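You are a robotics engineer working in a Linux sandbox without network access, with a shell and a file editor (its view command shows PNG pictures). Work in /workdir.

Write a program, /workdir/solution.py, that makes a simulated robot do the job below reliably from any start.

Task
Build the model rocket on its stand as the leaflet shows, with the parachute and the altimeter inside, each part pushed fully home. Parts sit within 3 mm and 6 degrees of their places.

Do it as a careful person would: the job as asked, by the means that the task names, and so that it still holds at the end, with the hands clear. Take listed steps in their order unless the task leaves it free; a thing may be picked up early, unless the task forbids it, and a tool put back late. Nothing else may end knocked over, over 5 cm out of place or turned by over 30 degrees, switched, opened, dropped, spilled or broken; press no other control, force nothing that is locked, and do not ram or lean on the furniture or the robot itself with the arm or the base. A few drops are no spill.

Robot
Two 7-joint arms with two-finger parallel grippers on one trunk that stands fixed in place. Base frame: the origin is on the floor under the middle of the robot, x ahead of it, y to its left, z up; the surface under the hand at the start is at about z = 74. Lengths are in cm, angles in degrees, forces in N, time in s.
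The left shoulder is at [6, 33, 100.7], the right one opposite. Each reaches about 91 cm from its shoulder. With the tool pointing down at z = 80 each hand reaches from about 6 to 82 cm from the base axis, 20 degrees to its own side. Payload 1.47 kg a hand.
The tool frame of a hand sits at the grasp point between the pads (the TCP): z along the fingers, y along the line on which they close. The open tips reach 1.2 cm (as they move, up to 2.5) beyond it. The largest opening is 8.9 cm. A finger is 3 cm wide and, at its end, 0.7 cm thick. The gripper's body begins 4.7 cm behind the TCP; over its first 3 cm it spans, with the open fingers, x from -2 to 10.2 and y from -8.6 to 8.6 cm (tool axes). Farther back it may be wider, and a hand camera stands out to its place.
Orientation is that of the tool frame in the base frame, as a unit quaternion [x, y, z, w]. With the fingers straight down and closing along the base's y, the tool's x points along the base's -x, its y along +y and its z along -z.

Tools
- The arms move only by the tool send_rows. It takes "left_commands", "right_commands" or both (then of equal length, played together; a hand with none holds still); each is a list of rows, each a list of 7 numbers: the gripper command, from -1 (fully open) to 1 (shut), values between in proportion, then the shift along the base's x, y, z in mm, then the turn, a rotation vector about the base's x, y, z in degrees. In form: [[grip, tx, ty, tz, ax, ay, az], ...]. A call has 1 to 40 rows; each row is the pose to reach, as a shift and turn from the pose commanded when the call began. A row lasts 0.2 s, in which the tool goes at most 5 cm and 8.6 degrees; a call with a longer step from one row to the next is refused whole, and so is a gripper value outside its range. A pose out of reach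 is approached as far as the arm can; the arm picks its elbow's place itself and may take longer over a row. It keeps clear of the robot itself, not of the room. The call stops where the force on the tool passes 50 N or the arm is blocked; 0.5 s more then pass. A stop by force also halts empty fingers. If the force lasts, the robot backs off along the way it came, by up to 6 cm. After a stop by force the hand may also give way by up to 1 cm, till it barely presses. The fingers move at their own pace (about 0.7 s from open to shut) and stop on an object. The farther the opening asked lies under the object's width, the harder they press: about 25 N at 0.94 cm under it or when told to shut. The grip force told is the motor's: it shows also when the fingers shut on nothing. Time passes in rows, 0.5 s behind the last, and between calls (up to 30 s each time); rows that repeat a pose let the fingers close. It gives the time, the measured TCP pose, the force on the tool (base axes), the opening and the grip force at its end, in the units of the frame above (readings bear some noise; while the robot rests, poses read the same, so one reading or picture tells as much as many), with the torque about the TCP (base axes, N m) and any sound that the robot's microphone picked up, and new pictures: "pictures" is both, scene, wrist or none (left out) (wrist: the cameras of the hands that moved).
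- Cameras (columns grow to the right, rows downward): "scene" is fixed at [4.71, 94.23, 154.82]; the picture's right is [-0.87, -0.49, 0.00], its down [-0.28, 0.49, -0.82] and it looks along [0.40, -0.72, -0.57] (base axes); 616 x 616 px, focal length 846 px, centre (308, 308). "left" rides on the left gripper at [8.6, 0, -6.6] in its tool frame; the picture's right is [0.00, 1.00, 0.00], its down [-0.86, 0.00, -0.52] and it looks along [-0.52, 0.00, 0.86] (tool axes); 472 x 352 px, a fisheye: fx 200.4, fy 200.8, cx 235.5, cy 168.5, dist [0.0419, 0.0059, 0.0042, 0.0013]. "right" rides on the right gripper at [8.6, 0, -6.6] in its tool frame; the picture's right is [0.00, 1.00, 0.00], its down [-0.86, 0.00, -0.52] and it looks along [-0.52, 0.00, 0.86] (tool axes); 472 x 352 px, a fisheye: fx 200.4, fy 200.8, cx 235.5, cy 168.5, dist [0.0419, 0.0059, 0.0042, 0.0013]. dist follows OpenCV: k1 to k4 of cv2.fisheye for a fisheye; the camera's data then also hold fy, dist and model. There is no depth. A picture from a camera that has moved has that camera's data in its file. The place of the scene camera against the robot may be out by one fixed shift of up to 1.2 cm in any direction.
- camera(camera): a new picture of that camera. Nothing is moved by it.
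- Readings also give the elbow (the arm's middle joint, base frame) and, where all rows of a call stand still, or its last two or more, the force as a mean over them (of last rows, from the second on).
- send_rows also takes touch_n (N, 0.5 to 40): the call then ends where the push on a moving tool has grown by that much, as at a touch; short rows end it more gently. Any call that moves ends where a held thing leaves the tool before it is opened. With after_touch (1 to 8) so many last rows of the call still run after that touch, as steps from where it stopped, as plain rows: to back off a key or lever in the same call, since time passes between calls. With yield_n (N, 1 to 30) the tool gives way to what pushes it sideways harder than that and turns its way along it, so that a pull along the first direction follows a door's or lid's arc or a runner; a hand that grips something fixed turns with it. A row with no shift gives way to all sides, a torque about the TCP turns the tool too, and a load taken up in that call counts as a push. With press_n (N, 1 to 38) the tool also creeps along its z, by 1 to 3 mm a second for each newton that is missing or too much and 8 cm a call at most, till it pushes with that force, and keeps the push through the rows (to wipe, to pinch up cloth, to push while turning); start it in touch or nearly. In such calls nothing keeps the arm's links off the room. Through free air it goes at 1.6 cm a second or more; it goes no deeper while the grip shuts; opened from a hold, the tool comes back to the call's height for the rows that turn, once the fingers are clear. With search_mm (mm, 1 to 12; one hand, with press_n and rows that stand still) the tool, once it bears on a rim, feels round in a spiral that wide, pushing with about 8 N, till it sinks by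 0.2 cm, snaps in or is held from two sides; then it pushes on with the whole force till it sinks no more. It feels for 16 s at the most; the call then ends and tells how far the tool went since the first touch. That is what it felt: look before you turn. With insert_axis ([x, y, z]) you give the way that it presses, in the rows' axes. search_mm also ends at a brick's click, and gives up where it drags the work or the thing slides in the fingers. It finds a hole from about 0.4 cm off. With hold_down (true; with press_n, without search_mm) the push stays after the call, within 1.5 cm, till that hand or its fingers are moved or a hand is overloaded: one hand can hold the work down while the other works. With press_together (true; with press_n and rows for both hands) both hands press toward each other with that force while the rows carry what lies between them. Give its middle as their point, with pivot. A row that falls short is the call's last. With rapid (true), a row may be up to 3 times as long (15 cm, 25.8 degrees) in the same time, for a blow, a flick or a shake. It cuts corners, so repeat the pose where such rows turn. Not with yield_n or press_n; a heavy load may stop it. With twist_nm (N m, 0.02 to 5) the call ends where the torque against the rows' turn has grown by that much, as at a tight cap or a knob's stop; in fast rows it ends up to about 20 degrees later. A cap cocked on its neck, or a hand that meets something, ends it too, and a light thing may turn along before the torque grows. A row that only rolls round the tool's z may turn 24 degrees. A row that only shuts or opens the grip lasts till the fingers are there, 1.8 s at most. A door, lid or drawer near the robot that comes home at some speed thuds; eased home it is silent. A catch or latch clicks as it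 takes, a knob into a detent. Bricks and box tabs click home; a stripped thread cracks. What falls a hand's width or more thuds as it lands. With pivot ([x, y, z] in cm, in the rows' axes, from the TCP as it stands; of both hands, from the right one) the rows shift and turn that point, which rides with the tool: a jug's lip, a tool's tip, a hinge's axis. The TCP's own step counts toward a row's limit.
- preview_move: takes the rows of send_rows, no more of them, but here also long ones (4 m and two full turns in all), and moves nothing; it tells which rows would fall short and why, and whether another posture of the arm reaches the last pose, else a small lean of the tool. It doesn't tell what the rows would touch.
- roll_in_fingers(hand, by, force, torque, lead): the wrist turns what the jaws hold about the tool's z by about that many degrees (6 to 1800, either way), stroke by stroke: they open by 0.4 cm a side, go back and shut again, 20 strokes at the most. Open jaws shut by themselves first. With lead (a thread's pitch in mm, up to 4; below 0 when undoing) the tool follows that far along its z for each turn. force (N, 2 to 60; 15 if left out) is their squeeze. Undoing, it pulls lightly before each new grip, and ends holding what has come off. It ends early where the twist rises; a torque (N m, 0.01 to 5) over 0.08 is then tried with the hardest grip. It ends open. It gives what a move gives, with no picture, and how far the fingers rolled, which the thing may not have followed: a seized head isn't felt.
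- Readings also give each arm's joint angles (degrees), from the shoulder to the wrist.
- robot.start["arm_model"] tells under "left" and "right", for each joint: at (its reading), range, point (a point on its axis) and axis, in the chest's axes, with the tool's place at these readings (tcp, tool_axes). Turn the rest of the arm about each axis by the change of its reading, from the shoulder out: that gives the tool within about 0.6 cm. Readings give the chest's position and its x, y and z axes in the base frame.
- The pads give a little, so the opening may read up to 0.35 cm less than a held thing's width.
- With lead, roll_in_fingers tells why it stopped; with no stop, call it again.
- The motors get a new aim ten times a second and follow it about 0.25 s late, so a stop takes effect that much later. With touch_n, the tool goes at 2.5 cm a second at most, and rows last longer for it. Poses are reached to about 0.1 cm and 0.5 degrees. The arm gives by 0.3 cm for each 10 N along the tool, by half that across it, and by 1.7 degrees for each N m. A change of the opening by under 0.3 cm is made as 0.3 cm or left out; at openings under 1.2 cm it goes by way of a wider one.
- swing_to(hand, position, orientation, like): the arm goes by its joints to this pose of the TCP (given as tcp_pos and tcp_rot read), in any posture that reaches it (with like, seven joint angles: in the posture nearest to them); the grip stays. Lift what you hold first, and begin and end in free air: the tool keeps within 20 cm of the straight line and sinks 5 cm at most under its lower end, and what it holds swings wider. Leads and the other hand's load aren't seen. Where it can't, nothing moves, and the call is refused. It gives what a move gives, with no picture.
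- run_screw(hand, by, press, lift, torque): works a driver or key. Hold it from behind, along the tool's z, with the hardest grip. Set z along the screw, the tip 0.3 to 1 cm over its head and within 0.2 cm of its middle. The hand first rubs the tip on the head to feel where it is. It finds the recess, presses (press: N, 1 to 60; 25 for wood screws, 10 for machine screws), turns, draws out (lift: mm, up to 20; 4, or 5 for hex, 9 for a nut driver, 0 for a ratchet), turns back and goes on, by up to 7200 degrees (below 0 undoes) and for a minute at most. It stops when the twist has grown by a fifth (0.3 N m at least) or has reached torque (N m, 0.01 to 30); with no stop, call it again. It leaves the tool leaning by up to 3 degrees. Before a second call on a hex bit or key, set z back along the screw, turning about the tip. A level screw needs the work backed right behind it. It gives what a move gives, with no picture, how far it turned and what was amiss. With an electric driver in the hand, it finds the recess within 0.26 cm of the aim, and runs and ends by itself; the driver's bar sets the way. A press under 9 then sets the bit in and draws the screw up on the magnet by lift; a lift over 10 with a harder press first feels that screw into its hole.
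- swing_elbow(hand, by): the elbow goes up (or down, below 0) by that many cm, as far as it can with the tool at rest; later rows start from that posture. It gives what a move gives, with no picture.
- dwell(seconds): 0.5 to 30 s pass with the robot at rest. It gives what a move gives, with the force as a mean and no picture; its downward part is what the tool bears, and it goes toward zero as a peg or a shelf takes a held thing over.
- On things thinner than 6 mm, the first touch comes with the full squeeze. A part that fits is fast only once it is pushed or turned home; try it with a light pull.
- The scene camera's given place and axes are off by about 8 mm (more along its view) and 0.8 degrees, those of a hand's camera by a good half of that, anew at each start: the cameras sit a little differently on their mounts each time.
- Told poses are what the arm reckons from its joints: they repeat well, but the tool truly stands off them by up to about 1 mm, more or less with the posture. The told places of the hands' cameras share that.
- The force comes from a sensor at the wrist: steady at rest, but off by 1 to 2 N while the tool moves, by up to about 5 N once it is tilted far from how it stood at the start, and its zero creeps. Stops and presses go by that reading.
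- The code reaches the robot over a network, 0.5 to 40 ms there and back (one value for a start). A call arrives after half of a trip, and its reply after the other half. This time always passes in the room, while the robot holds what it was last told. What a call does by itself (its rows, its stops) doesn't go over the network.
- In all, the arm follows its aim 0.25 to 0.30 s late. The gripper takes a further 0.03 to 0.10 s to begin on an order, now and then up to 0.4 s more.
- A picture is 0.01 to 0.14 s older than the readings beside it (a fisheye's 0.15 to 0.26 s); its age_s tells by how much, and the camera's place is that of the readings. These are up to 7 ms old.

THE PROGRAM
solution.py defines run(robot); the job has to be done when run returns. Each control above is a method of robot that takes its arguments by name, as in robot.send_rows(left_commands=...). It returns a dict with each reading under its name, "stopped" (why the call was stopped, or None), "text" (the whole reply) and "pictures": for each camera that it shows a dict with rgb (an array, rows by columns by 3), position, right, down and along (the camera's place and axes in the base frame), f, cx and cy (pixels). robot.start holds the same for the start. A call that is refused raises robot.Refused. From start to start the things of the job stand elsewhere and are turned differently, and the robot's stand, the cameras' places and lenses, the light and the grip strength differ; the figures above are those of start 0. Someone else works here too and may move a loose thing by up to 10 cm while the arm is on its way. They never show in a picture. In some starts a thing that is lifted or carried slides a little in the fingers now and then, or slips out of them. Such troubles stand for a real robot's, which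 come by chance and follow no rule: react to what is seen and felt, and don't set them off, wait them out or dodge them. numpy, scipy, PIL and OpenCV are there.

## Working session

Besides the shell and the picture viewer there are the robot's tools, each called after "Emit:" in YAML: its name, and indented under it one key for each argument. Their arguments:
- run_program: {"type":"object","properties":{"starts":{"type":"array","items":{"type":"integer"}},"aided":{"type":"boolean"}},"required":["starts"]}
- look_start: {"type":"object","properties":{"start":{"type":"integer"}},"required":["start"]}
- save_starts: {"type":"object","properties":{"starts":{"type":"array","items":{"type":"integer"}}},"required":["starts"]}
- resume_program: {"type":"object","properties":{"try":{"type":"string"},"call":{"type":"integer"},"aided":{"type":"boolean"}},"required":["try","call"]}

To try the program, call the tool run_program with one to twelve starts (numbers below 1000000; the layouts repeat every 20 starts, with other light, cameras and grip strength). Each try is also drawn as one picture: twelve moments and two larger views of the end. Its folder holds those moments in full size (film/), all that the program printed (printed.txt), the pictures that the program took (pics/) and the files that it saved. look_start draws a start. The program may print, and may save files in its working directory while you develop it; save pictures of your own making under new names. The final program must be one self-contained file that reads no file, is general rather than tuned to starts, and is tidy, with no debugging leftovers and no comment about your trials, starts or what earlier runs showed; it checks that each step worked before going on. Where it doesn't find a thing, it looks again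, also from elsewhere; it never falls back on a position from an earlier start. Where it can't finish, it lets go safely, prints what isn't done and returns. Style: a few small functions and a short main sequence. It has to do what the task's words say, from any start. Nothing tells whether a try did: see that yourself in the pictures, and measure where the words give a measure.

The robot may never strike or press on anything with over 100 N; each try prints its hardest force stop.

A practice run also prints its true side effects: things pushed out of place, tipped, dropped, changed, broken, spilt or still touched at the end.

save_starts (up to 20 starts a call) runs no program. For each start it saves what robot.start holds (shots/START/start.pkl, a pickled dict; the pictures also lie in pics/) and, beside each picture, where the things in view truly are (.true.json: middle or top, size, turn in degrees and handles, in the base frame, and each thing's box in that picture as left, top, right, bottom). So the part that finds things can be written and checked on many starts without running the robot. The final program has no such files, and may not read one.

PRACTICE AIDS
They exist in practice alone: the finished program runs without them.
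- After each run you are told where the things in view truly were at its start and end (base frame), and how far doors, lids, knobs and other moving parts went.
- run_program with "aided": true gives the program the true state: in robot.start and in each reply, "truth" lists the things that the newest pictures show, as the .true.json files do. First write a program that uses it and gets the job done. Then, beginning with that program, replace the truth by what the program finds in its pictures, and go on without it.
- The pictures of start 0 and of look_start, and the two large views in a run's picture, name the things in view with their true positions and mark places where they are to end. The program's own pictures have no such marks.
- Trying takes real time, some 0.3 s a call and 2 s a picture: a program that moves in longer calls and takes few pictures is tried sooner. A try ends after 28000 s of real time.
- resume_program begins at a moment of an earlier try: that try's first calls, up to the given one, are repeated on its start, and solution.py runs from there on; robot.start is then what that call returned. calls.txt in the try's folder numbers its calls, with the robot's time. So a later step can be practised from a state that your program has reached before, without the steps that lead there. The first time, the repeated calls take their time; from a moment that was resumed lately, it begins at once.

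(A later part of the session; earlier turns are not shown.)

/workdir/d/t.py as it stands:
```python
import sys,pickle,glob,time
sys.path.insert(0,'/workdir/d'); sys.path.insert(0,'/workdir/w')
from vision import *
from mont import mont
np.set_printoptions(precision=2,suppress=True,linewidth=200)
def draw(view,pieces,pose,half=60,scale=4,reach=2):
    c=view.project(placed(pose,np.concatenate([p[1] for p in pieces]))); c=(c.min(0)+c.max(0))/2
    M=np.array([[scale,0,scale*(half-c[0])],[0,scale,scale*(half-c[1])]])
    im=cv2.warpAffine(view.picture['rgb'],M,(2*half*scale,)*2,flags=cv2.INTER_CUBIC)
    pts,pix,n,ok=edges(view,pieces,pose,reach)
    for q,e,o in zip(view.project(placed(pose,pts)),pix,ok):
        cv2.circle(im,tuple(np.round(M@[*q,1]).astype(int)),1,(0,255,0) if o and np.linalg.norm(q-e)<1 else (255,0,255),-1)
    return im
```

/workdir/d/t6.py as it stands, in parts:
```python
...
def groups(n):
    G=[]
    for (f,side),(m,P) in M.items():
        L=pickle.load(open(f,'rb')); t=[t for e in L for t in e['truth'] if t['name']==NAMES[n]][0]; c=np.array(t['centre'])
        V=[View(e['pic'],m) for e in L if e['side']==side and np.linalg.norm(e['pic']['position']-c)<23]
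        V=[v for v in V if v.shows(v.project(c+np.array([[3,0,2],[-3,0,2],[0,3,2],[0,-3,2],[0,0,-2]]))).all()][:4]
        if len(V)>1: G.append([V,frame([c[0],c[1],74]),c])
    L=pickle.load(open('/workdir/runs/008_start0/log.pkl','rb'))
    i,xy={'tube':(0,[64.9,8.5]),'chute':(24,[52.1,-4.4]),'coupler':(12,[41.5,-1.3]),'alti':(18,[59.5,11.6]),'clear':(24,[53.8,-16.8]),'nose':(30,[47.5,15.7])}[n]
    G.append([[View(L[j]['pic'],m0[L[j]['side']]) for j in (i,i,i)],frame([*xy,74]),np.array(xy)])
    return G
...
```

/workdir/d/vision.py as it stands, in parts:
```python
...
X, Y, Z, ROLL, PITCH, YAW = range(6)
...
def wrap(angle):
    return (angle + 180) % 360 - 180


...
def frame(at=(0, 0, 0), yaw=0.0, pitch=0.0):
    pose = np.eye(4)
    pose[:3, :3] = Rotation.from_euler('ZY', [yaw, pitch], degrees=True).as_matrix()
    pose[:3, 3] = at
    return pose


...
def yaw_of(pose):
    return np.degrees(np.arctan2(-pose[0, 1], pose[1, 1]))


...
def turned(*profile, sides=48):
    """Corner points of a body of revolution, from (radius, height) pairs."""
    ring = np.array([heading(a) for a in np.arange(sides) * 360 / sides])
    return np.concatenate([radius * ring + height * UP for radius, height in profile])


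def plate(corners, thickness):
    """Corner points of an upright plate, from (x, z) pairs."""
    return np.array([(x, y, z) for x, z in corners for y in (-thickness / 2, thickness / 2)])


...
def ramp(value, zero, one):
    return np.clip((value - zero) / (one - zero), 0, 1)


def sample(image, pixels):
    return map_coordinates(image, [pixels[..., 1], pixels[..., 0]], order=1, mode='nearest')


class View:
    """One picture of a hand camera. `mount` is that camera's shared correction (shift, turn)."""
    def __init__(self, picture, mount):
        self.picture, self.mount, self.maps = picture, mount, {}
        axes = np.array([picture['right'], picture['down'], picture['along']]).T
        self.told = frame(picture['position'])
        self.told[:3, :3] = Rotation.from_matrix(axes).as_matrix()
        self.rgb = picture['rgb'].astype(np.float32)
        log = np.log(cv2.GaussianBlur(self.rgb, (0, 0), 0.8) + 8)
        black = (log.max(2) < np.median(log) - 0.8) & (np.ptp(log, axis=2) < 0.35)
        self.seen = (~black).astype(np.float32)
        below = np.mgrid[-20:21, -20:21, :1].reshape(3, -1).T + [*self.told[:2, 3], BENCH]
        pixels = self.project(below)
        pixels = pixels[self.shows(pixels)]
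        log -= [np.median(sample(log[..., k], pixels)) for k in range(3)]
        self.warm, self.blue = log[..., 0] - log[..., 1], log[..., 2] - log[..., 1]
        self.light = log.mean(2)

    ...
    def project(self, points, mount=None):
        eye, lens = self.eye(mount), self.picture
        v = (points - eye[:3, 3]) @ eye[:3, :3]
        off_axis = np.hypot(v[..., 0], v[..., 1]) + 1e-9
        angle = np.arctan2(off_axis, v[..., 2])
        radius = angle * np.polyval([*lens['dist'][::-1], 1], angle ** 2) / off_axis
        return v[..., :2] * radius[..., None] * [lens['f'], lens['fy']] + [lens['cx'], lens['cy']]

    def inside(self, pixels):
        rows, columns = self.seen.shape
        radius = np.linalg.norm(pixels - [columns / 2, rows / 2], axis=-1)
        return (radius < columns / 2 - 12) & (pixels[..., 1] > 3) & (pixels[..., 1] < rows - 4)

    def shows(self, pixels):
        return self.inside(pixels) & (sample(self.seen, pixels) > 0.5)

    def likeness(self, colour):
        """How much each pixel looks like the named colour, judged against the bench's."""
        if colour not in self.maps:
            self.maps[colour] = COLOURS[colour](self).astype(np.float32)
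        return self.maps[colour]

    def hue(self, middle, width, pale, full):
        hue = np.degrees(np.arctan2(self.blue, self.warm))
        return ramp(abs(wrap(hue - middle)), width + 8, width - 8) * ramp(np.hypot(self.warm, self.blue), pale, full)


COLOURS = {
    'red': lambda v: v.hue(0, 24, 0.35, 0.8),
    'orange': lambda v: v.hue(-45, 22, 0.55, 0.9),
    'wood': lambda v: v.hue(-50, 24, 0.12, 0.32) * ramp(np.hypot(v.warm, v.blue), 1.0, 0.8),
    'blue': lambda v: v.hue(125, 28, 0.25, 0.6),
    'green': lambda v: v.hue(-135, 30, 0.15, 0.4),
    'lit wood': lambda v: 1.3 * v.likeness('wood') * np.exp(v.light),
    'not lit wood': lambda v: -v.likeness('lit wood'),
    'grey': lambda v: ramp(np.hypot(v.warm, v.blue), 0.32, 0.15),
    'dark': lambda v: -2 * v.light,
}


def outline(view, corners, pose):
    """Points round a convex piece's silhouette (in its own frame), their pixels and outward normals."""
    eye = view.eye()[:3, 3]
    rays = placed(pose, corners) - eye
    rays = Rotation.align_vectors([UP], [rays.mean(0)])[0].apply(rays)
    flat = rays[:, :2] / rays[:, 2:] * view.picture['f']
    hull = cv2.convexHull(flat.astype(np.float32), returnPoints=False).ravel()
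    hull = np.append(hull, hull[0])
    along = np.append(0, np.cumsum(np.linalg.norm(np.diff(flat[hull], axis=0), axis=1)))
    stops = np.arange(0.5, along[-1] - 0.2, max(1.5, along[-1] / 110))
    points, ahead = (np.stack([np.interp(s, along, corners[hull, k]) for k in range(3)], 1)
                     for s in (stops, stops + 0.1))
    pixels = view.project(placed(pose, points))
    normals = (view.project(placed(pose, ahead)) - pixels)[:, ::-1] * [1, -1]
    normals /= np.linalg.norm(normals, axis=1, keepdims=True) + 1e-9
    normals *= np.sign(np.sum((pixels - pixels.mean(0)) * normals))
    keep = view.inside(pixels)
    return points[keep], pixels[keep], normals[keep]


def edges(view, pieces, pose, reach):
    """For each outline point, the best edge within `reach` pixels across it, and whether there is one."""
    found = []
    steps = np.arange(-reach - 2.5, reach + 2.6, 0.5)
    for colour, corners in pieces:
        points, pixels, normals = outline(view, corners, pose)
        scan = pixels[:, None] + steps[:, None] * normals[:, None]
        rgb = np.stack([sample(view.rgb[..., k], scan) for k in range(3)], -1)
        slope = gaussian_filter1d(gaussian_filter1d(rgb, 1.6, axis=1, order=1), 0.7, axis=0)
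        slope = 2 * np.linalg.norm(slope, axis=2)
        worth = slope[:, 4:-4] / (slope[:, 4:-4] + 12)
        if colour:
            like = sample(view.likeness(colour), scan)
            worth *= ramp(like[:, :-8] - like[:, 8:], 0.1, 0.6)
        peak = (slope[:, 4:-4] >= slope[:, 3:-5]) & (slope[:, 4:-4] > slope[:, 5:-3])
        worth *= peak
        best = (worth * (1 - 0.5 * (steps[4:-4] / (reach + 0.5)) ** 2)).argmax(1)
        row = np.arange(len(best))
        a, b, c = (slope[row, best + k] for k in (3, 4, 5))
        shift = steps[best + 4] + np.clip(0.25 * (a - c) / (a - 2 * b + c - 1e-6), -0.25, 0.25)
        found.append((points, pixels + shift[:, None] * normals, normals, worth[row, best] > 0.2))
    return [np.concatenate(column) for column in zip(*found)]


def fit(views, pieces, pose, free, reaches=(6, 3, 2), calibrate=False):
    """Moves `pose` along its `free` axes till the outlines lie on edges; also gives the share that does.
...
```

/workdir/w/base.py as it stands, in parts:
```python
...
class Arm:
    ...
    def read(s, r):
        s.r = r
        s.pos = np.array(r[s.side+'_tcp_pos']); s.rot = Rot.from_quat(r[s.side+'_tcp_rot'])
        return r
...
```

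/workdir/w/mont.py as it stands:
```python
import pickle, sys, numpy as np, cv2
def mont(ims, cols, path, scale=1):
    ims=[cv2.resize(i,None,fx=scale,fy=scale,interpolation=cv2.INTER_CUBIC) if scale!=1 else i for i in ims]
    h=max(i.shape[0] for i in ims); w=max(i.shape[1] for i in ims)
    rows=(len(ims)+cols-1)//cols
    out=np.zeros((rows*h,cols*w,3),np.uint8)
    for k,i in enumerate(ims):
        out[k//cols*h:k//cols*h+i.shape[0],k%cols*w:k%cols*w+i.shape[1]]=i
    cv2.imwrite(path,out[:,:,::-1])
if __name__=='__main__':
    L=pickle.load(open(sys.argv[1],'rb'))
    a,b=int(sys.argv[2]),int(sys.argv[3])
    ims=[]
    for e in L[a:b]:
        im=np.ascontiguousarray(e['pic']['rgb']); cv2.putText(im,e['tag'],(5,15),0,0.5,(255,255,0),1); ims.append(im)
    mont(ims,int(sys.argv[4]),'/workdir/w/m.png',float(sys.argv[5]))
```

View /workdir/w/m.png

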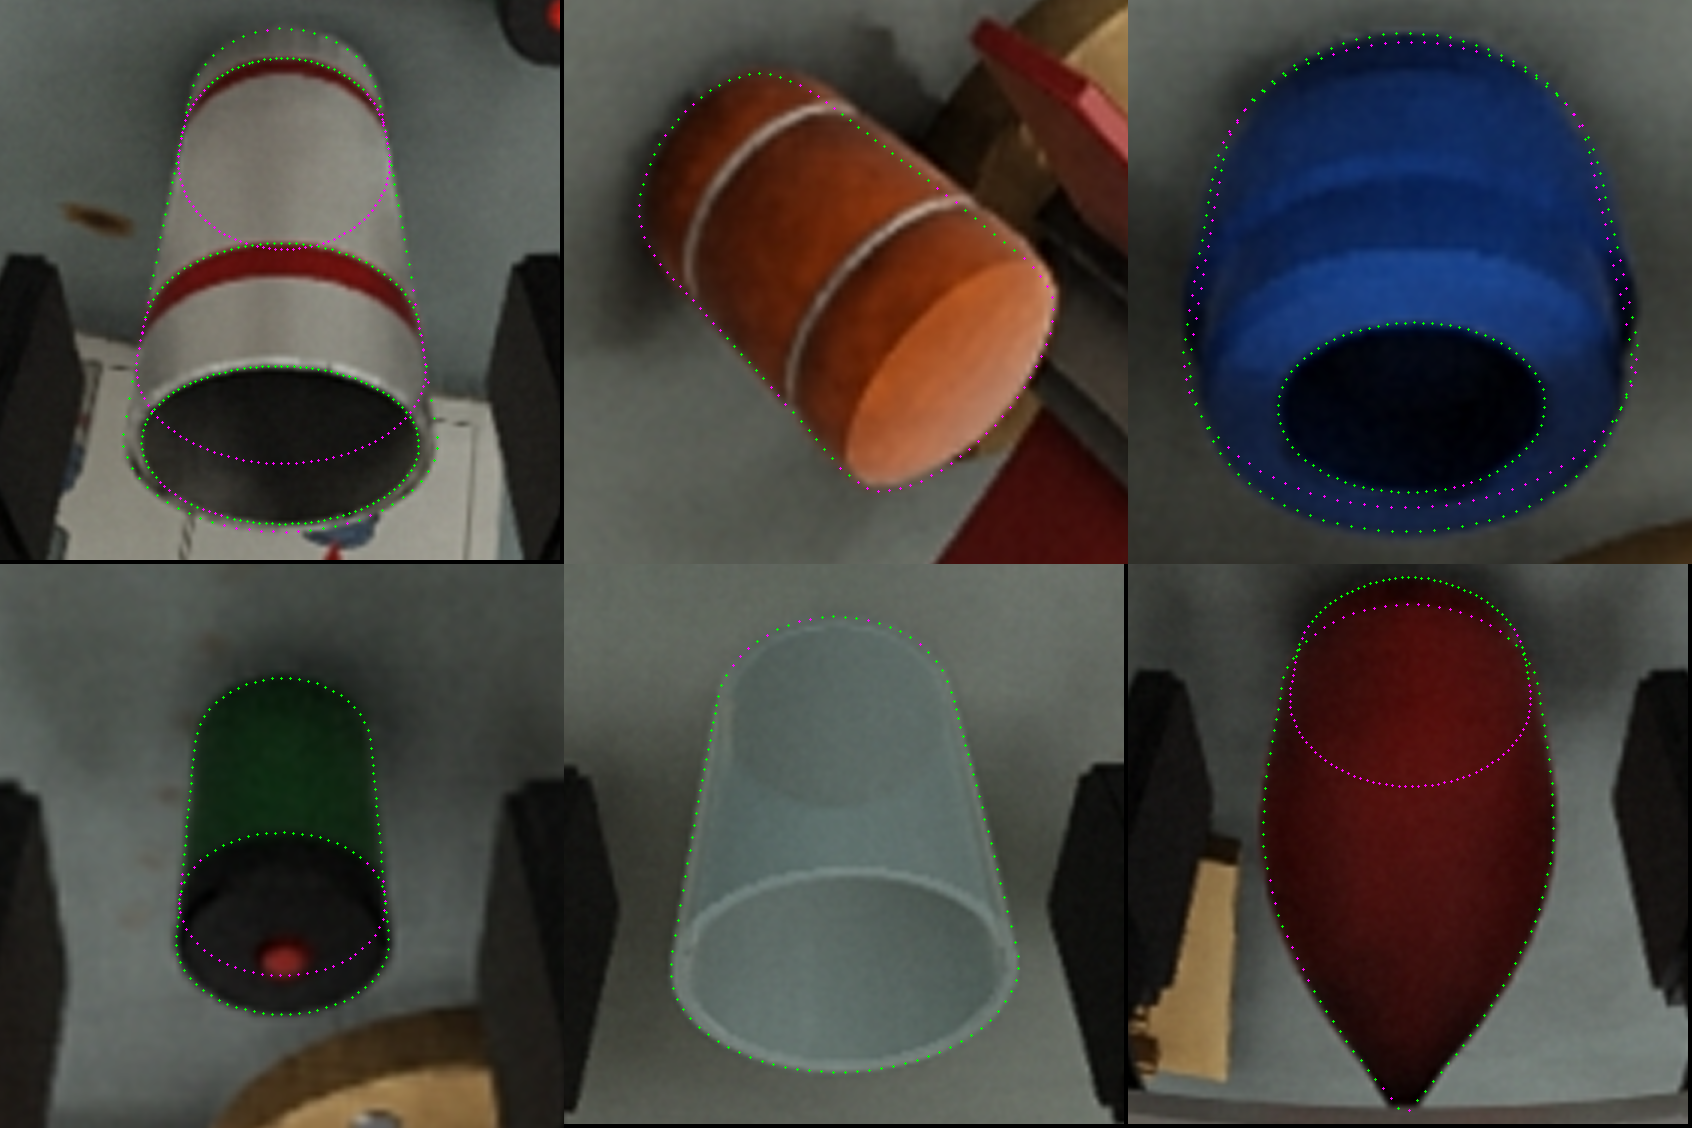

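```bash
cd /workdir/d; cat > t7.py <<'E'
from t import *
M=pickle.load(open('mounts.pkl','rb'))
NAMES={'white body tube':(2.15,0,9),'packed parachute':(1.6,0,4.8),'blue coupler':(1.9,0,3.5),'rocket altimeter':(1.1,0,2.2),'clear payload tube':(2.15,0,5.6),'red nose cone':(1.8,0,5),'rocket tail':(4.3,1,1),'fin holder':(3.5,.8,.8)}
S={n:[] for n in NAMES}; S['bench']=[]
ims=[]
for (f,side),(m,P) in M.items():
    L=pickle.load(open(f,'rb')); T={t['name']:t for e in L for t in e['truth']}
    for j,e in enumerate(L):
        if e['side']!=side: continue
        v=View(e['pic'],m)
        for n,(r,z0,z1) in NAMES.items():
            c=np.array([*T[n]['centre'][:2],74]); 
            if np.linalg.norm(c-v.told[:3,3])>48: continue
            pix=v.project(c+turned((r*.8,z0+.2),(r*.8,z1-.2)))
            if not v.shows(pix).all(): continue
            k=np.zeros(v.seen.shape,np.uint8); cv2.fillConvexPoly(k,cv2.convexHull(np.round(pix).astype(np.int32)),1); k=k>0
            S[n].append(np.stack([v.warm[k],v.blue[k],v.light[k]],1)[np.random.randint(k.sum(),size=60)])
            if n.startswith('clear'):
                pix=v.project(c+turned((6,0))); pix=pix[v.shows(pix)]; S['bench'].append(np.stack([sample(a,pix) for a in (v.warm,v.blue,v.light)],1))
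        if e['tag']=='survey' and j in (2,len(L)-11) or e['tag']=='look clear payload tube':
            ims.append(np.clip(np.stack([128+v.warm*700,128+v.warm*700,128+v.warm*700],-1),0,255).astype(np.uint8))
for n,s in S.items():
    s=np.concatenate(s); hue=np.degrees(np.arctan2(s[:,1],s[:,0])); sat=np.hypot(s[:,0],s[:,1]); q=[5,15,30,50,70,85,95]
    print(n,'hue',np.percentile(hue,q).round(),'sat',np.percentile(sat,q),'\n    warm',np.percentile(s[:,0],q),'blue',np.percentile(s[:,1],q),'light',np.percentile(s[:,2],q))
mont(ims[:16],4,'/workdir/w/m.png',.85)
E
python3 t7.py
```

```text
white body tube hue [-50. -36. -26. -14.  -4.   3.  64.] sat [0.02 0.04 0.05 0.07 0.09 0.2  0.56] 
    warm [-0.    0.03  0.05  0.06  0.08  0.19  0.56] blue [-0.07 -0.05 -0.03 -0.02 -0.01  0.    0.02] light [-0.88 -0.57 -0.27  0.    0.16  0.27  0.39]
packed parachute hue [-50. -47. -44. -38. -29. -23. -19.] sat [0.45 0.58 0.75 0.95 1.11 1.19 1.26] 
    warm [0.43 0.53 0.64 0.73 0.79 0.84 0.89] blue [-0.94 -0.87 -0.77 -0.58 -0.36 -0.23 -0.15] light [-0.99 -0.77 -0.56 -0.38 -0.28 -0.18 -0.04]
blue coupler hue [117. 122. 125. 128. 130. 133. 134.] sat [0.67 0.79 0.88 0.94 1.01 1.08 1.16] 
    warm [-0.78 -0.71 -0.65 -0.58 -0.51 -0.43 -0.32] blue [0.57 0.65 0.7  0.74 0.79 0.83 0.89] light [-1.57 -1.28 -1.08 -0.88 -0.6  -0.42 -0.29]
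rocket altimeter hue [-153. -148. -147. -144. -105.   27.   44.] sat [0.03 0.05 0.34 0.63 0.86 0.95 1.03] 
    warm [-0.84 -0.77 -0.68 -0.49 -0.01  0.04  0.34] blue [-0.61 -0.54 -0.49 -0.34 -0.11  0.02  0.03] light [-1.32 -1.19 -1.08 -0.93 -0.58 -0.1   0.3 ]
clear payload tube hue [-36. 149. 153. 156. 160. 163. 167.] sat [0.02 0.06 0.09 0.11 0.13 0.14 0.17] 
    warm [-0.16 -0.13 -0.11 -0.1  -0.08 -0.06 -0.01] blue [-0.    0.02  0.03  0.04  0.05  0.06  0.07] light [-0.23 -0.15 -0.1  -0.05 -0.    0.04  0.1 ]
red nose cone hue [-4. -4. -3. -2. -2. -1. -0.] sat [1.1  1.24 1.33 1.39 1.45 1.5  1.55] 
    warm [1.1  1.24 1.33 1.39 1.45 1.49 1.54] blue [-0.11 -0.09 -0.07 -0.06 -0.04 -0.02 -0.  ] light [-1.35 -1.16 -1.02 -0.88 -0.78 -0.7  -0.61]
rocket tail hue [-58. -54. -48. -16.  49.  72.  97.] sat [0.04 0.05 0.06 0.09 0.33 0.44 0.51] 
    warm [-0.01  0.02  0.03  0.07  0.21  0.26  0.29] blue [-0.42 -0.36 -0.25 -0.02  0.04  0.05  0.06] light [-1.02 -0.56 -0.3  -0.05  0.19  0.36  0.43]
fin holder hue [-55. -52. -50. -41. -19. -11.  -6.] sat [0.37 0.41 0.47 0.59 1.04 1.28 1.39] 
    warm [0.22 0.26 0.3  0.43 0.98 1.25 1.37] blue [-0.48 -0.41 -0.37 -0.33 -0.29 -0.22 -0.14] light [-1.44 -1.25 -1.   -0.56 -0.26 -0.13 -0.01]
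bench hue [-170. -114.   55.  133.  152.  161.  172.] sat [0.01 0.01 0.02 0.03 0.04 0.07 0.18] 
    warm [-0.12 -0.05 -0.03 -0.02 -0.01  0.    0.06] blue [-0.03 -0.01  0.    0.01  0.02  0.03  0.05] light [-0.37 -0.19 -0.09 -0.01  0.05  0.1   0.15]
```

View /workdir/w/m.png

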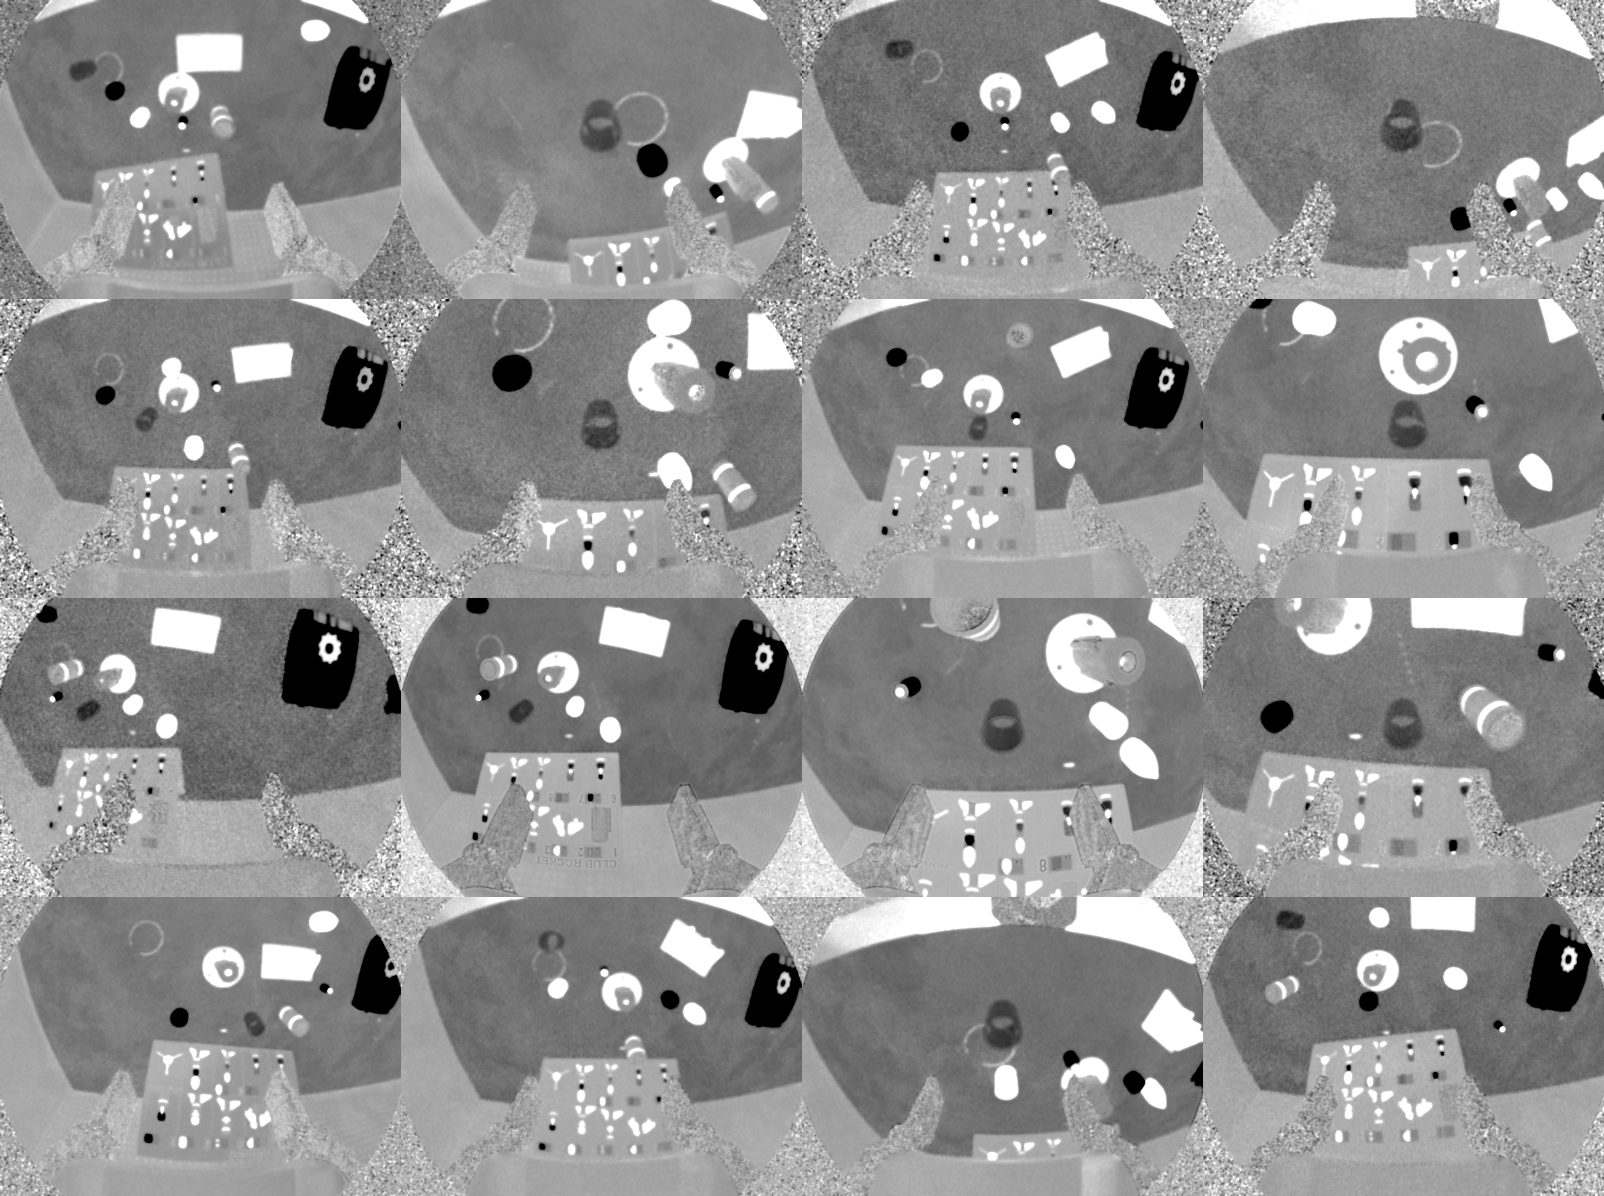

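```bash
cd /workdir/d; python3 - <<'E'
s=open('vision.py').read()
a=s.index("COLOURS = {"); b=s.index("def outline")
s=s[:a]+'''COLOURS = {
    'red': lambda v: v.hue(-2, 18) * ramp(v.warm, 0.35, 0.8),
    'orange': lambda v: v.hue(-36, 24) * ramp(v.warm, 0.3, 0.55),
    'wood': lambda v: v.hue(-50, 20) * ramp(v.vivid, 0.12, 0.3) * ramp(v.warm, 0.6, 0.45),
    'lit wood': lambda v: 1.3 * v.likeness('wood') * np.exp(v.light),
    'blue': lambda v: v.hue(125, 28) * ramp(v.vivid, 0.25, 0.6),
    'green': lambda v: v.hue(-140, 25) * ramp(v.vivid, 0.15, 0.4),
    'grey': lambda v: ramp(v.vivid, 0.32, 0.15),
    'white': lambda v: ramp(v.warm, 0.025, 0.06) * ramp(v.vivid, 0.35, 0.2),
    'clear': lambda v: ramp(v.warm, -0.025, -0.06) * ramp(v.vivid, 0.35, 0.2),
    'bench': lambda v: ramp(v.vivid, 0.07, 0.04),
    'dark': lambda v: -2 * v.light,
}


'''+s[b:]
a=s.index("    def hue("); b=s.index("COLOURS = {")
s=s[:a]+'''    def hue(self, middle, width):
        return ramp(abs(wrap(np.degrees(np.arctan2(self.blue, self.warm)) - middle)), width + 8, width - 8)


'''+s[b:]
s=s.replace("""        log -= [np.median(sample(log[..., k], pixels)) for k in range(3)]
""","""        bench = np.stack([sample(log[..., k], pixels) for k in range(3)], 1)
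        tint = bench - bench[:, 1:2]
        alike = np.linalg.norm(tint[::5, None] - tint, axis=2) < 0.03
        self.ref = np.median(bench[alike[alike.sum(1).argmax()]], axis=0)
        log -= np.median(bench[alike[alike.sum(1).argmax()]], axis=0).astype(np.float32)
""").replace("        self.light = log.mean(2)","        self.light, self.vivid = log.mean(2), np.hypot(self.warm, self.blue)")
s=s.replace("""    for colour, corners in pieces:
        points, pixels, normals = outline(view, corners, pose)
""","""    outlines = [(colour, *outline(view, corners, pose)) for colour, corners in pieces]
    for colour, points, pixels, normals in outlines:
        keep = view.inside(pixels)
        for other, _, rim, outward in outlines:
            if other == colour and rim is not pixels:
                keep &= ((pixels[:, None] - rim) * outward).sum(2).max(1) > -0.2
        points, pixels, normals = points[keep], pixels[keep], normals[keep]
""").replace("""    keep = view.inside(pixels)
    return points[keep], pixels[keep], normals[keep]""","    return points, pixels, normals")
open('vision.py','w').write(s)
E
cat > t8.py <<'E'
from t import *
from scipy.spatial import cKDTree
M=pickle.load(open('mounts.pkl','rb'))
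HOLD=[('lit wood',plate([(-4,.8),(4,.8)],14))]
mk=lambda p:[('red',plate([(0.1,0),(p[0],0),(p[1],p[2]),(p[3],p[4]),(0.1,p[4])],0.4)),('red',plate([(0,0),(.3,0),(.3,p[4]),(0,p[4])],.8))]
p=p0=np.array([5.8,5.75,2.0,0.95,5.0])
G=[]
for (f,side),(m,P) in M.items():
    L=pickle.load(open(f,'rb')); T={t['name']:t for e in L for t in e['truth']}
    V=[View(e['pic'],m) for e in L if e['side']==side]; R=np.array([v.ref for v in V])
    print(f[14:27],side,'ref spread warm,blue,light',np.ptp(R[:,0]-R[:,1]).round(3),np.ptp(R[:,2]-R[:,1]).round(3),np.ptp(R.mean(1)).round(2))
    if side=='right': continue
    h=T['fin holder']; V=V[-3:]; H,q=fit(V,HOLD,frame([*h['centre'][:2],74],h['yaw']+90),[X,Y,YAW])
    o=[]
    for y in(-4.5,0,4.5):
        F,qf=fit(V,mk(p),H@frame([-2.8,y,.8]),[X,Y,YAW]); r=np.linalg.inv(H)@F; o.append([*r[:2,3],yaw_of(r),qf]); G.append([V,F])
    print('   ',H[:2,3]-h['centre'][:2],round(yaw_of(H)-h['yaw']-90,1),round(q,2),np.array(o).ravel())
for it in range(3):
    obs=[]
    for g in G:
        g[1],q=fit(g[0],mk(p),g[1],[X,Y,YAW],(2,))
        for v in g[0]:
            pts,pix,nn,ok=edges(v,mk(p),g[1],2); ok&=pts[:,2]>1.1; obs.append((v,g[1],pix[ok]))
    def res(x):
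        B=mk(x); o=[]
        for v,P,q in obs:
            O=[outline(v,b[1],P) for b in B]; px=np.concatenate([a[1] for a in O]); nn=np.concatenate([a[2] for a in O]); j=cKDTree(px).query(q)[1]; o.append(((q-px[j])*nn[j]).sum(1))
        return np.concatenate(o+[(x-p0)*5])
    p=least_squares(res,p,loss='cauchy',f_scale=.6,diff_step=0.01,max_nfev=4).x; print(p)
mont([draw(v,mk(p),G[k][1],40,6) for k in(-1,-5) for v in G[k][0]],3,'/workdir/w/m.png')
E
time python3 t8.py
```

```text
009_start10/l left ref spread warm,blue,light 0.018 0.022 0.29
    [-0.09  0.06] -0.2 0.86 [-2.79 -4.49  0.14  0.55 -2.79 -0.02 -0.08  0.41 -2.77  4.52 -1.06  0.48]
009_start10/l right ref spread warm,blue,light 0.012 0.017 0.27
009_start11/l left ref spread warm,blue,light 0.014 0.008 0.21
    [ 0.04 -0.03] -0.2 0.87 [-2.73 -4.45 -0.11  0.32 -2.72 -0.01  0.89  0.52 -2.78  4.54  0.1   0.46]
009_start11/l right ref spread warm,blue,light 0.015 0.014 0.3
009_start13/l left ref spread warm,blue,light 0.011 0.012 0.32
    [0.02 0.08] 0.5 0.87 [-2.8  -4.51  0.02  0.42 -2.79 -0.04 -0.38  0.36 -2.78  4.52 -0.54  0.35]
009_start13/l right ref spread warm,blue,light 0.006 0.01 0.23
009_start16/l left ref spread warm,blue,light 0.012 0.012 0.18
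    [-0.06 -0.02] -0.1 0.87 [-2.77 -4.56  0.49  0.51 -2.74 -0.06 -0.95  0.45 -2.74  4.47 -0.31  0.31]
009_start16/l right ref spread warm,blue,light 0.01 0.006 0.16
009_start17/l left ref spread warm,blue,light 0.015 0.01 0.29
    [0.03 0.15] -0.1 0.84 [-2.71 -4.54  0.51  0.38 -2.7  -0.04 -0.86  0.46 -2.72  4.5  -0.01  0.41]
009_start17/l right ref spread warm,blue,light 0.014 0.013 0.27
009_start2/lo left ref spread warm,blue,light 0.011 0.007 0.22
    [0.08 0.13] 0.0 0.86 [-2.8  -4.57 -0.13  0.36 -2.66 -0.01  0.05  0.4  -2.71  4.43 -0.5   0.26]
009_start2/lo right ref spread warm,blue,light 0.009 0.01 0.16
009_start5/lo left ref spread warm,blue,light 0.01 0.012 0.17
    [-0.04  0.  ] -0.2 0.86 [-2.8  -4.55 -0.09  0.51 -2.73 -0.01  0.33  0.49 -2.71  4.45 -0.54  0.48]
009_start5/lo right ref spread warm,blue,light 0.009 0.011 0.18
009_start7/lo left ref spread warm,blue,light 0.019 0.013 0.26
    [-0.15  0.1 ] -0.5 0.87 [-2.77 -4.58  0.58  0.57 -2.72 -0.05 -0.59  0.56 -2.72  4.37  0.09  0.43]
009_start7/lo right ref spread warm,blue,light 0.01 0.005 0.22
[6.36 5.63 1.78 0.47 5.1 ]
[6.59 5.58 1.74 0.47 5.09]
[6.71 5.55 1.74 0.41 5.1 ]
real	0m16.302s
user	0m15.972s
sys	0m0.363s
```

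View /workdir/w/m.png

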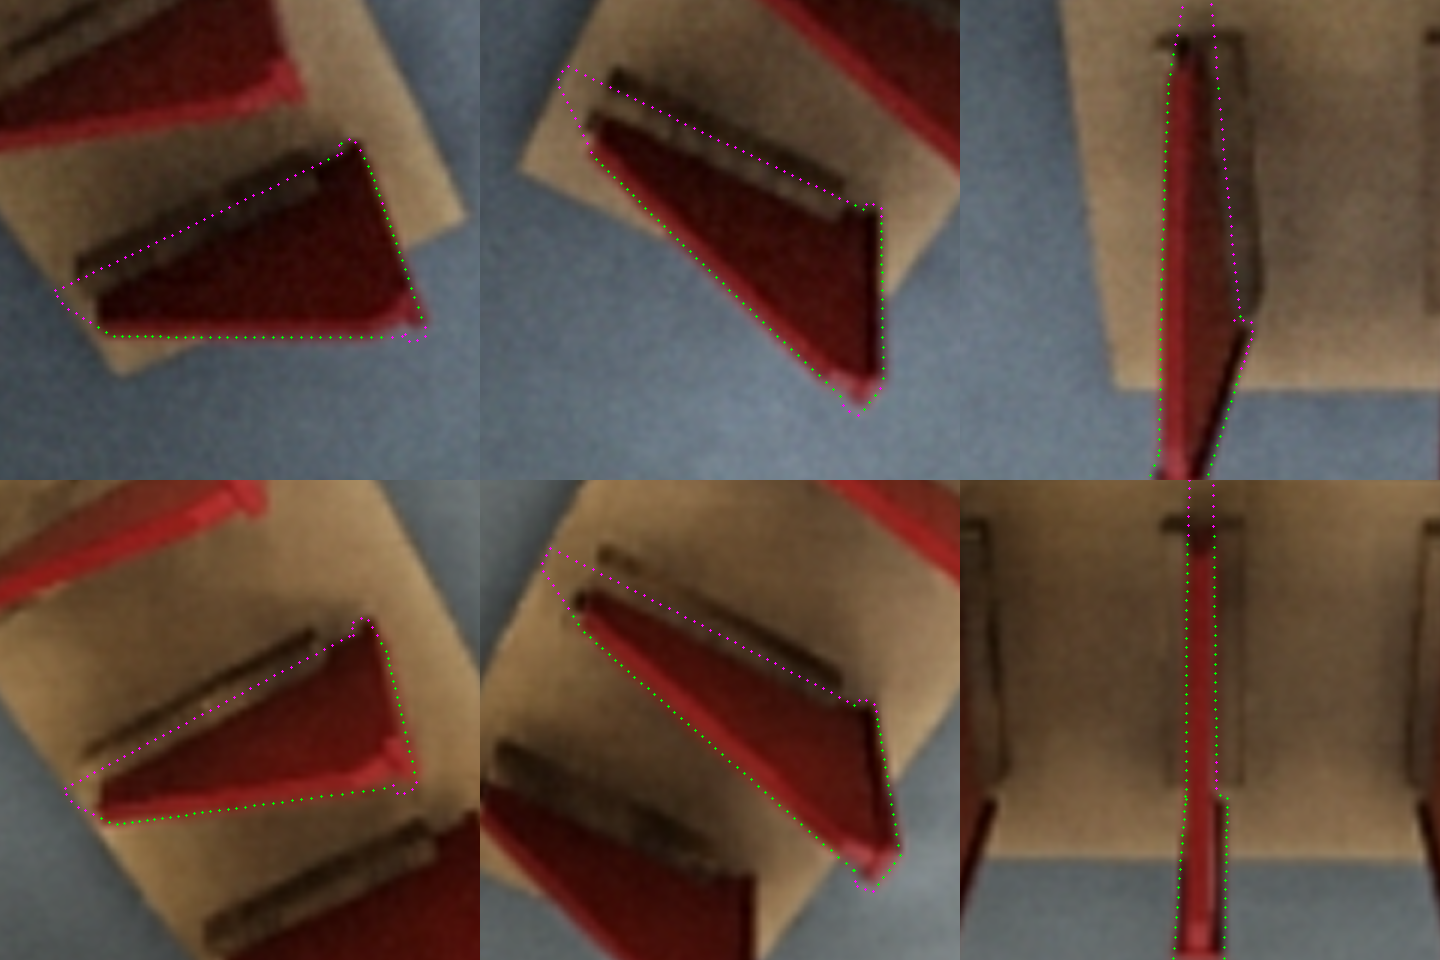

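```bash
cd /workdir/d; cat > t9.py <<'E'
from t import *
from scipy.spatial import cKDTree
m0=pickle.load(open('m0.pkl','rb'))
L=pickle.load(open('/workdir/runs/008_start0/log.pkl','rb'))
mk=lambda p:[('red',plate([(0.6,0),(p[0],0),(p[1],p[2]),(p[3],p[4]),(0.6,p[4])],0.4))]
p=p0=np.array([5.8,5.75,1.7,0.7,5.0]); G=[]
ax={'left':[52.66,3.99,74],'right':[52.88,4.03,74]}
for i,a in ((0,0),(6,0),(6,240),(7,0),(30,120),(4,120),(4,240),(2,120),(2,240),(37,0),(18,0),(28,120),(28,240)):
    e=L[i]; v=View(e['pic'],m0[e['side']]); F=frame(ax[e['side']],a)@frame([1.945,0,1.7]); G.append([v,F])
for it in range(3):
    obs=[]
    for v,F in G:
        pts,pix,nn,ok=edges(v,mk(p),F,3); ok&=pts[:,0]>0.7; obs.append((v,F,pix[ok]))
    def res(x):
        B=mk(x); o=[]
        for v,P,q in obs:
            O=[outline(v,b[1],P) for b in B]; px=np.concatenate([a[1] for a in O]); nn=np.concatenate([a[2] for a in O]); j=cKDTree(px).query(q)[1]; o.append(((q-px[j])*nn[j]).sum(1))
        return np.concatenate(o+[(x-p0)*5])
    p=least_squares(res,p,loss='cauchy',f_scale=.6,diff_step=0.01,max_nfev=4).x; print(p)
mont([draw(v,mk(p),F,50,4) for v,F in G[:12]],4,'/workdir/w/m.png')
E
time python3 t9.py
```

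```text
[5.68 5.8  1.65 0.46 5.36]
[5.68 5.8  1.65 0.46 5.36]
[5.68 5.8  1.65 0.46 5.36]
real	0m1.366s
user	0m1.449s
sys	0m0.122s
```

View /workdir/w/m.png

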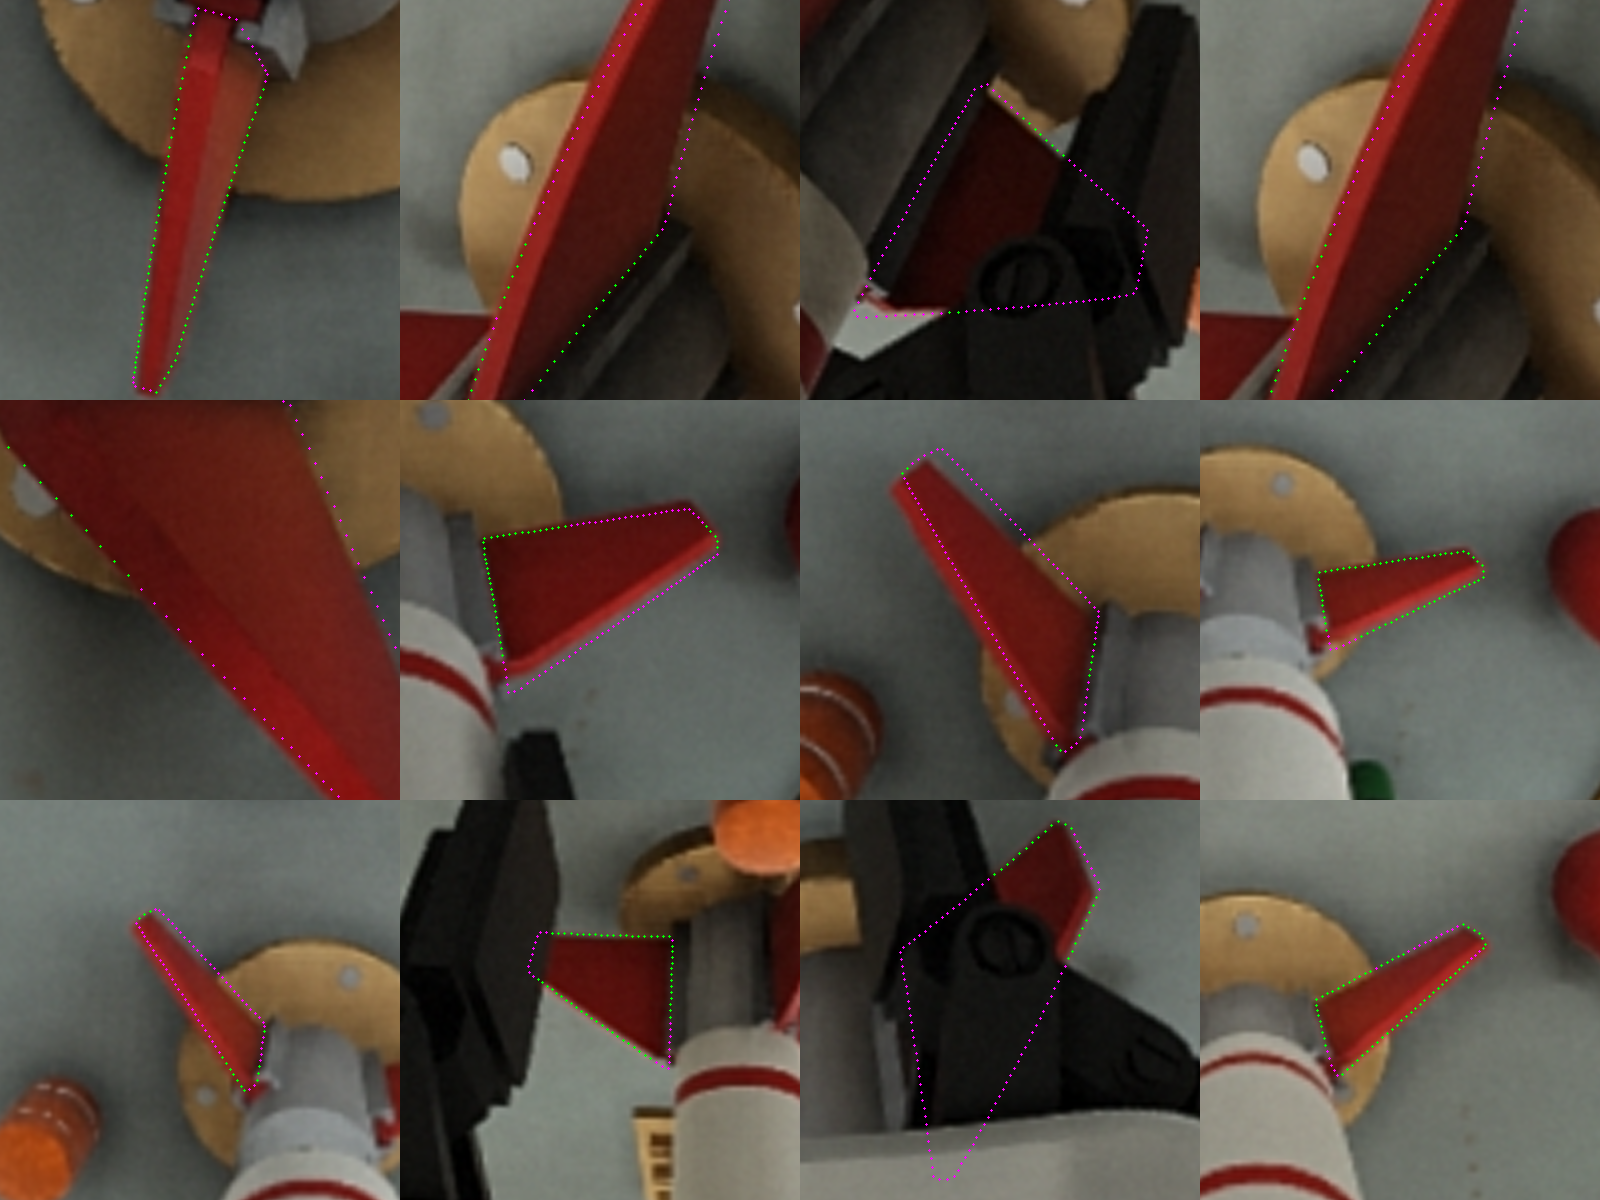

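```bash
cd /workdir; awk '/^above/{n=0; print "--"} /^  z/{n++; if(n>=5&&n<=22&&n%2==0) print}' runs/008_start0/out.txt | cut -c1-110 | sed -n '1,10p;18,60p'; grep -h '>>' runs/00[3-7]_start0/out.txt | cut -c1-250 | sort | uniq -c | sort -rn | head
```

```text
--
  z 81.90 cmd 81.91 [0.07 0.  ] [0.05 0.02] [-0.1, -0.3, -0.3] [0.04, -0.03, 0.0]
  z 81.58 cmd 81.53 [0.07 0.02] [0.07 0.02] [-0.1, -0.3, -0.2] [0.04, -0.02, 0.0]
  z 81.11 cmd 81.12 [0.09 0.02] [0.08 0.03] [-0.1, -0.2, -0.2] [0.03, -0.02, 0.0]
  z 80.87 cmd 80.70 [ 0.12 -0.02] [0.1  0.02] [-0.9, -0.1, 2.7] [0.08, -0.01, 0.0]
  z 80.87 cmd 80.30 [ 0.13 -0.03] [0.04 0.05] [-2.7, 0.3, 8.0] [0.18, 0.05, 0.01]
  z 80.86 cmd 79.90 [ 0.12 -0.03] [-0.08  0.09] [-2.5, 0.6, 13.0] [0.24, 0.13, 0.0]
  z 80.79 cmd 79.50 [ 0.1  -0.05] [-0.23  0.16] [-2.6, 1.3, 17.8] [0.22, 0.08, -0.03]
  z 80.49 cmd 79.10 [ 0.11 -0.03] [-0.3  0.2] [-0.8, -0.1, 18.7] [0.21, 0.09, -0.03]
  z 80.08 cmd 78.70 [ 0.12 -0.01] [-0.3   0.22] [-1.1, 0.0, 18.8] [0.25, 0.05, -0.03]
  z 86.46 cmd 86.47 [-0.07 -0.07] [-0.07 -0.07] [-0.2, -0.1, -0.8] [0.02, -0.02, 0.0]
--
  z 88.91 cmd 88.92 [-0.01 -0.01] [ 0.01 -0.02] [-0.1, -0.3, -1.0] [0.04, 0.01, -0.01]
  z 88.68 cmd 88.58 [ 0.01 -0.01] [ 0.01 -0.02] [-0.2, -0.5, 1.8] [-0.03, 0.02, -0.03]
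  z 88.67 cmd 88.18 [0.02 0.06] [-0.01 -0.05] [-1.7, -1.8, 7.0] [-0.16, 0.09, -0.03]
  z 88.66 cmd 87.78 [0.   0.03] [-0.1  -0.13] [-2.7, -2.0, 12.6] [-0.2, 0.12, -0.02]
  z 88.66 cmd 87.38 [-0.01  0.03] [-0.2  -0.23] [-2.7, -2.5, 17.8] [-0.18, 0.09, 0.0]
  z 88.64 cmd 86.98 [-0.03  0.01] [-0.32 -0.35] [-1.7, -1.7, 22.7] [-0.05, 0.09, -0.01]
  z 88.53 cmd 86.58 [-0.02  0.02] [-0.35 -0.41] [-0.8, -1.5, 26.5] [-0.1, 0.09, -0.02]
  z 88.42 cmd 86.18 [-0.02 -0.01] [-0.4  -0.49] [-0.7, -0.7, 29.8] [-0.12, 0.09, -0.03]
--
  z 91.42 cmd 91.42 [-0.04  0.05] [-0.03  0.05] [-0.2, 0.1, -0.1] [-0.03, -0.03, -0.01]
  z 91.04 cmd 91.03 [0.06 0.1 ] [-0.    0.07] [0.0, -0.3, 0.9] [-0.01, -0.01, -0.01]
  z 91.03 cmd 90.63 [0.04 0.08] [-0.01  0.07] [0.0, 0.2, 6.1] [0.04, 0.03, -0.01]
--
  z 91.34 cmd 91.36 [-0.06  0.01] [-0.05  0.03] [0.2, -0.2, -0.9] [0.03, 0.04, 0.0]
  z 91.07 cmd 91.02 [-0.04  0.02] [-0.05  0.03] [0.2, 0.2, 0.0] [0.0, 0.04, -0.01]
  z 91.06 cmd 90.62 [-0.01  0.05] [-0.06  0.04] [-0.6, -0.9, 5.2] [-0.08, 0.16, -0.01]
  z 91.06 cmd 90.22 [0.   0.06] [-0.09  0.  ] [-0.8, -1.5, 10.1] [-0.15, 0.14, -0.01]
  z 91.02 cmd 89.82 [0.09 0.07] [-0.15 -0.06] [-1.4, -1.2, 14.6] [-0.14, 0.12, -0.01]
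  z 90.91 cmd 89.42 [0.06 0.09] [-0.22 -0.1 ] [-0.8, -0.9, 18.4] [-0.05, 0.07, 0.03]
  z 90.79 cmd 89.02 [0.05 0.06] [-0.26 -0.13] [-1.0, -1.0, 22.0] [-0.08, 0.08, -0.01]
  z 90.01 cmd 88.62 [-0.01  0.05] [-0.29 -0.13] [0.7, -0.4, 16.5] [-0.05, 0.05, 0.01]
  z 89.97 cmd 88.22 [0.08 0.09] [-0.31 -0.15] [-1.1, -1.0, 21.2] [-0.08, 0.05, -0.01]
--
  z 95.96 cmd 95.97 [ 0.   -0.02] [-0.   -0.02] [-0.6, -0.2, -0.2] [0.02, -0.1, 0.0]
  z 95.62 cmd 95.58 [ 0.02 -0.01] [ 0.01 -0.02] [-0.4, -0.2, -0.2] [0.03, -0.06, 0.0]
  z 95.37 cmd 95.18 [ 0.04 -0.01] [ 0.01 -0.02] [-0.4, 0.0, 2.8] [0.05, -0.07, 0.0]
  z 95.38 cmd 94.78 [0.04 0.  ] [-0. -0.] [-0.3, 0.3, 8.3] [0.17, 0.04, 0.0]
  z 95.38 cmd 94.38 [ 0.06 -0.01] [-0.04  0.02] [-2.0, 1.6, 14.2] [0.29, 0.08, -0.01]
  z 95.37 cmd 93.98 [ 0.06 -0.02] [-0.1   0.08] [-2.7, 1.5, 19.3] [0.33, 0.08, 0.01]
  z 95.35 cmd 93.58 [ 0.06 -0.01] [-0.19  0.14] [-2.8, 1.1, 22.8] [0.26, 0.06, -0.01]
  z 95.33 cmd 93.18 [0.04 0.  ] [-0.26  0.19] [-2.4, 1.6, 28.2] [0.19, -0.01, -0.04]
  z 94.87 cmd 92.78 [ 0.1  -0.04] [-0.35  0.29] [-0.4, -0.3, 26.4] [-0.11, -0.17, 0.0]
```

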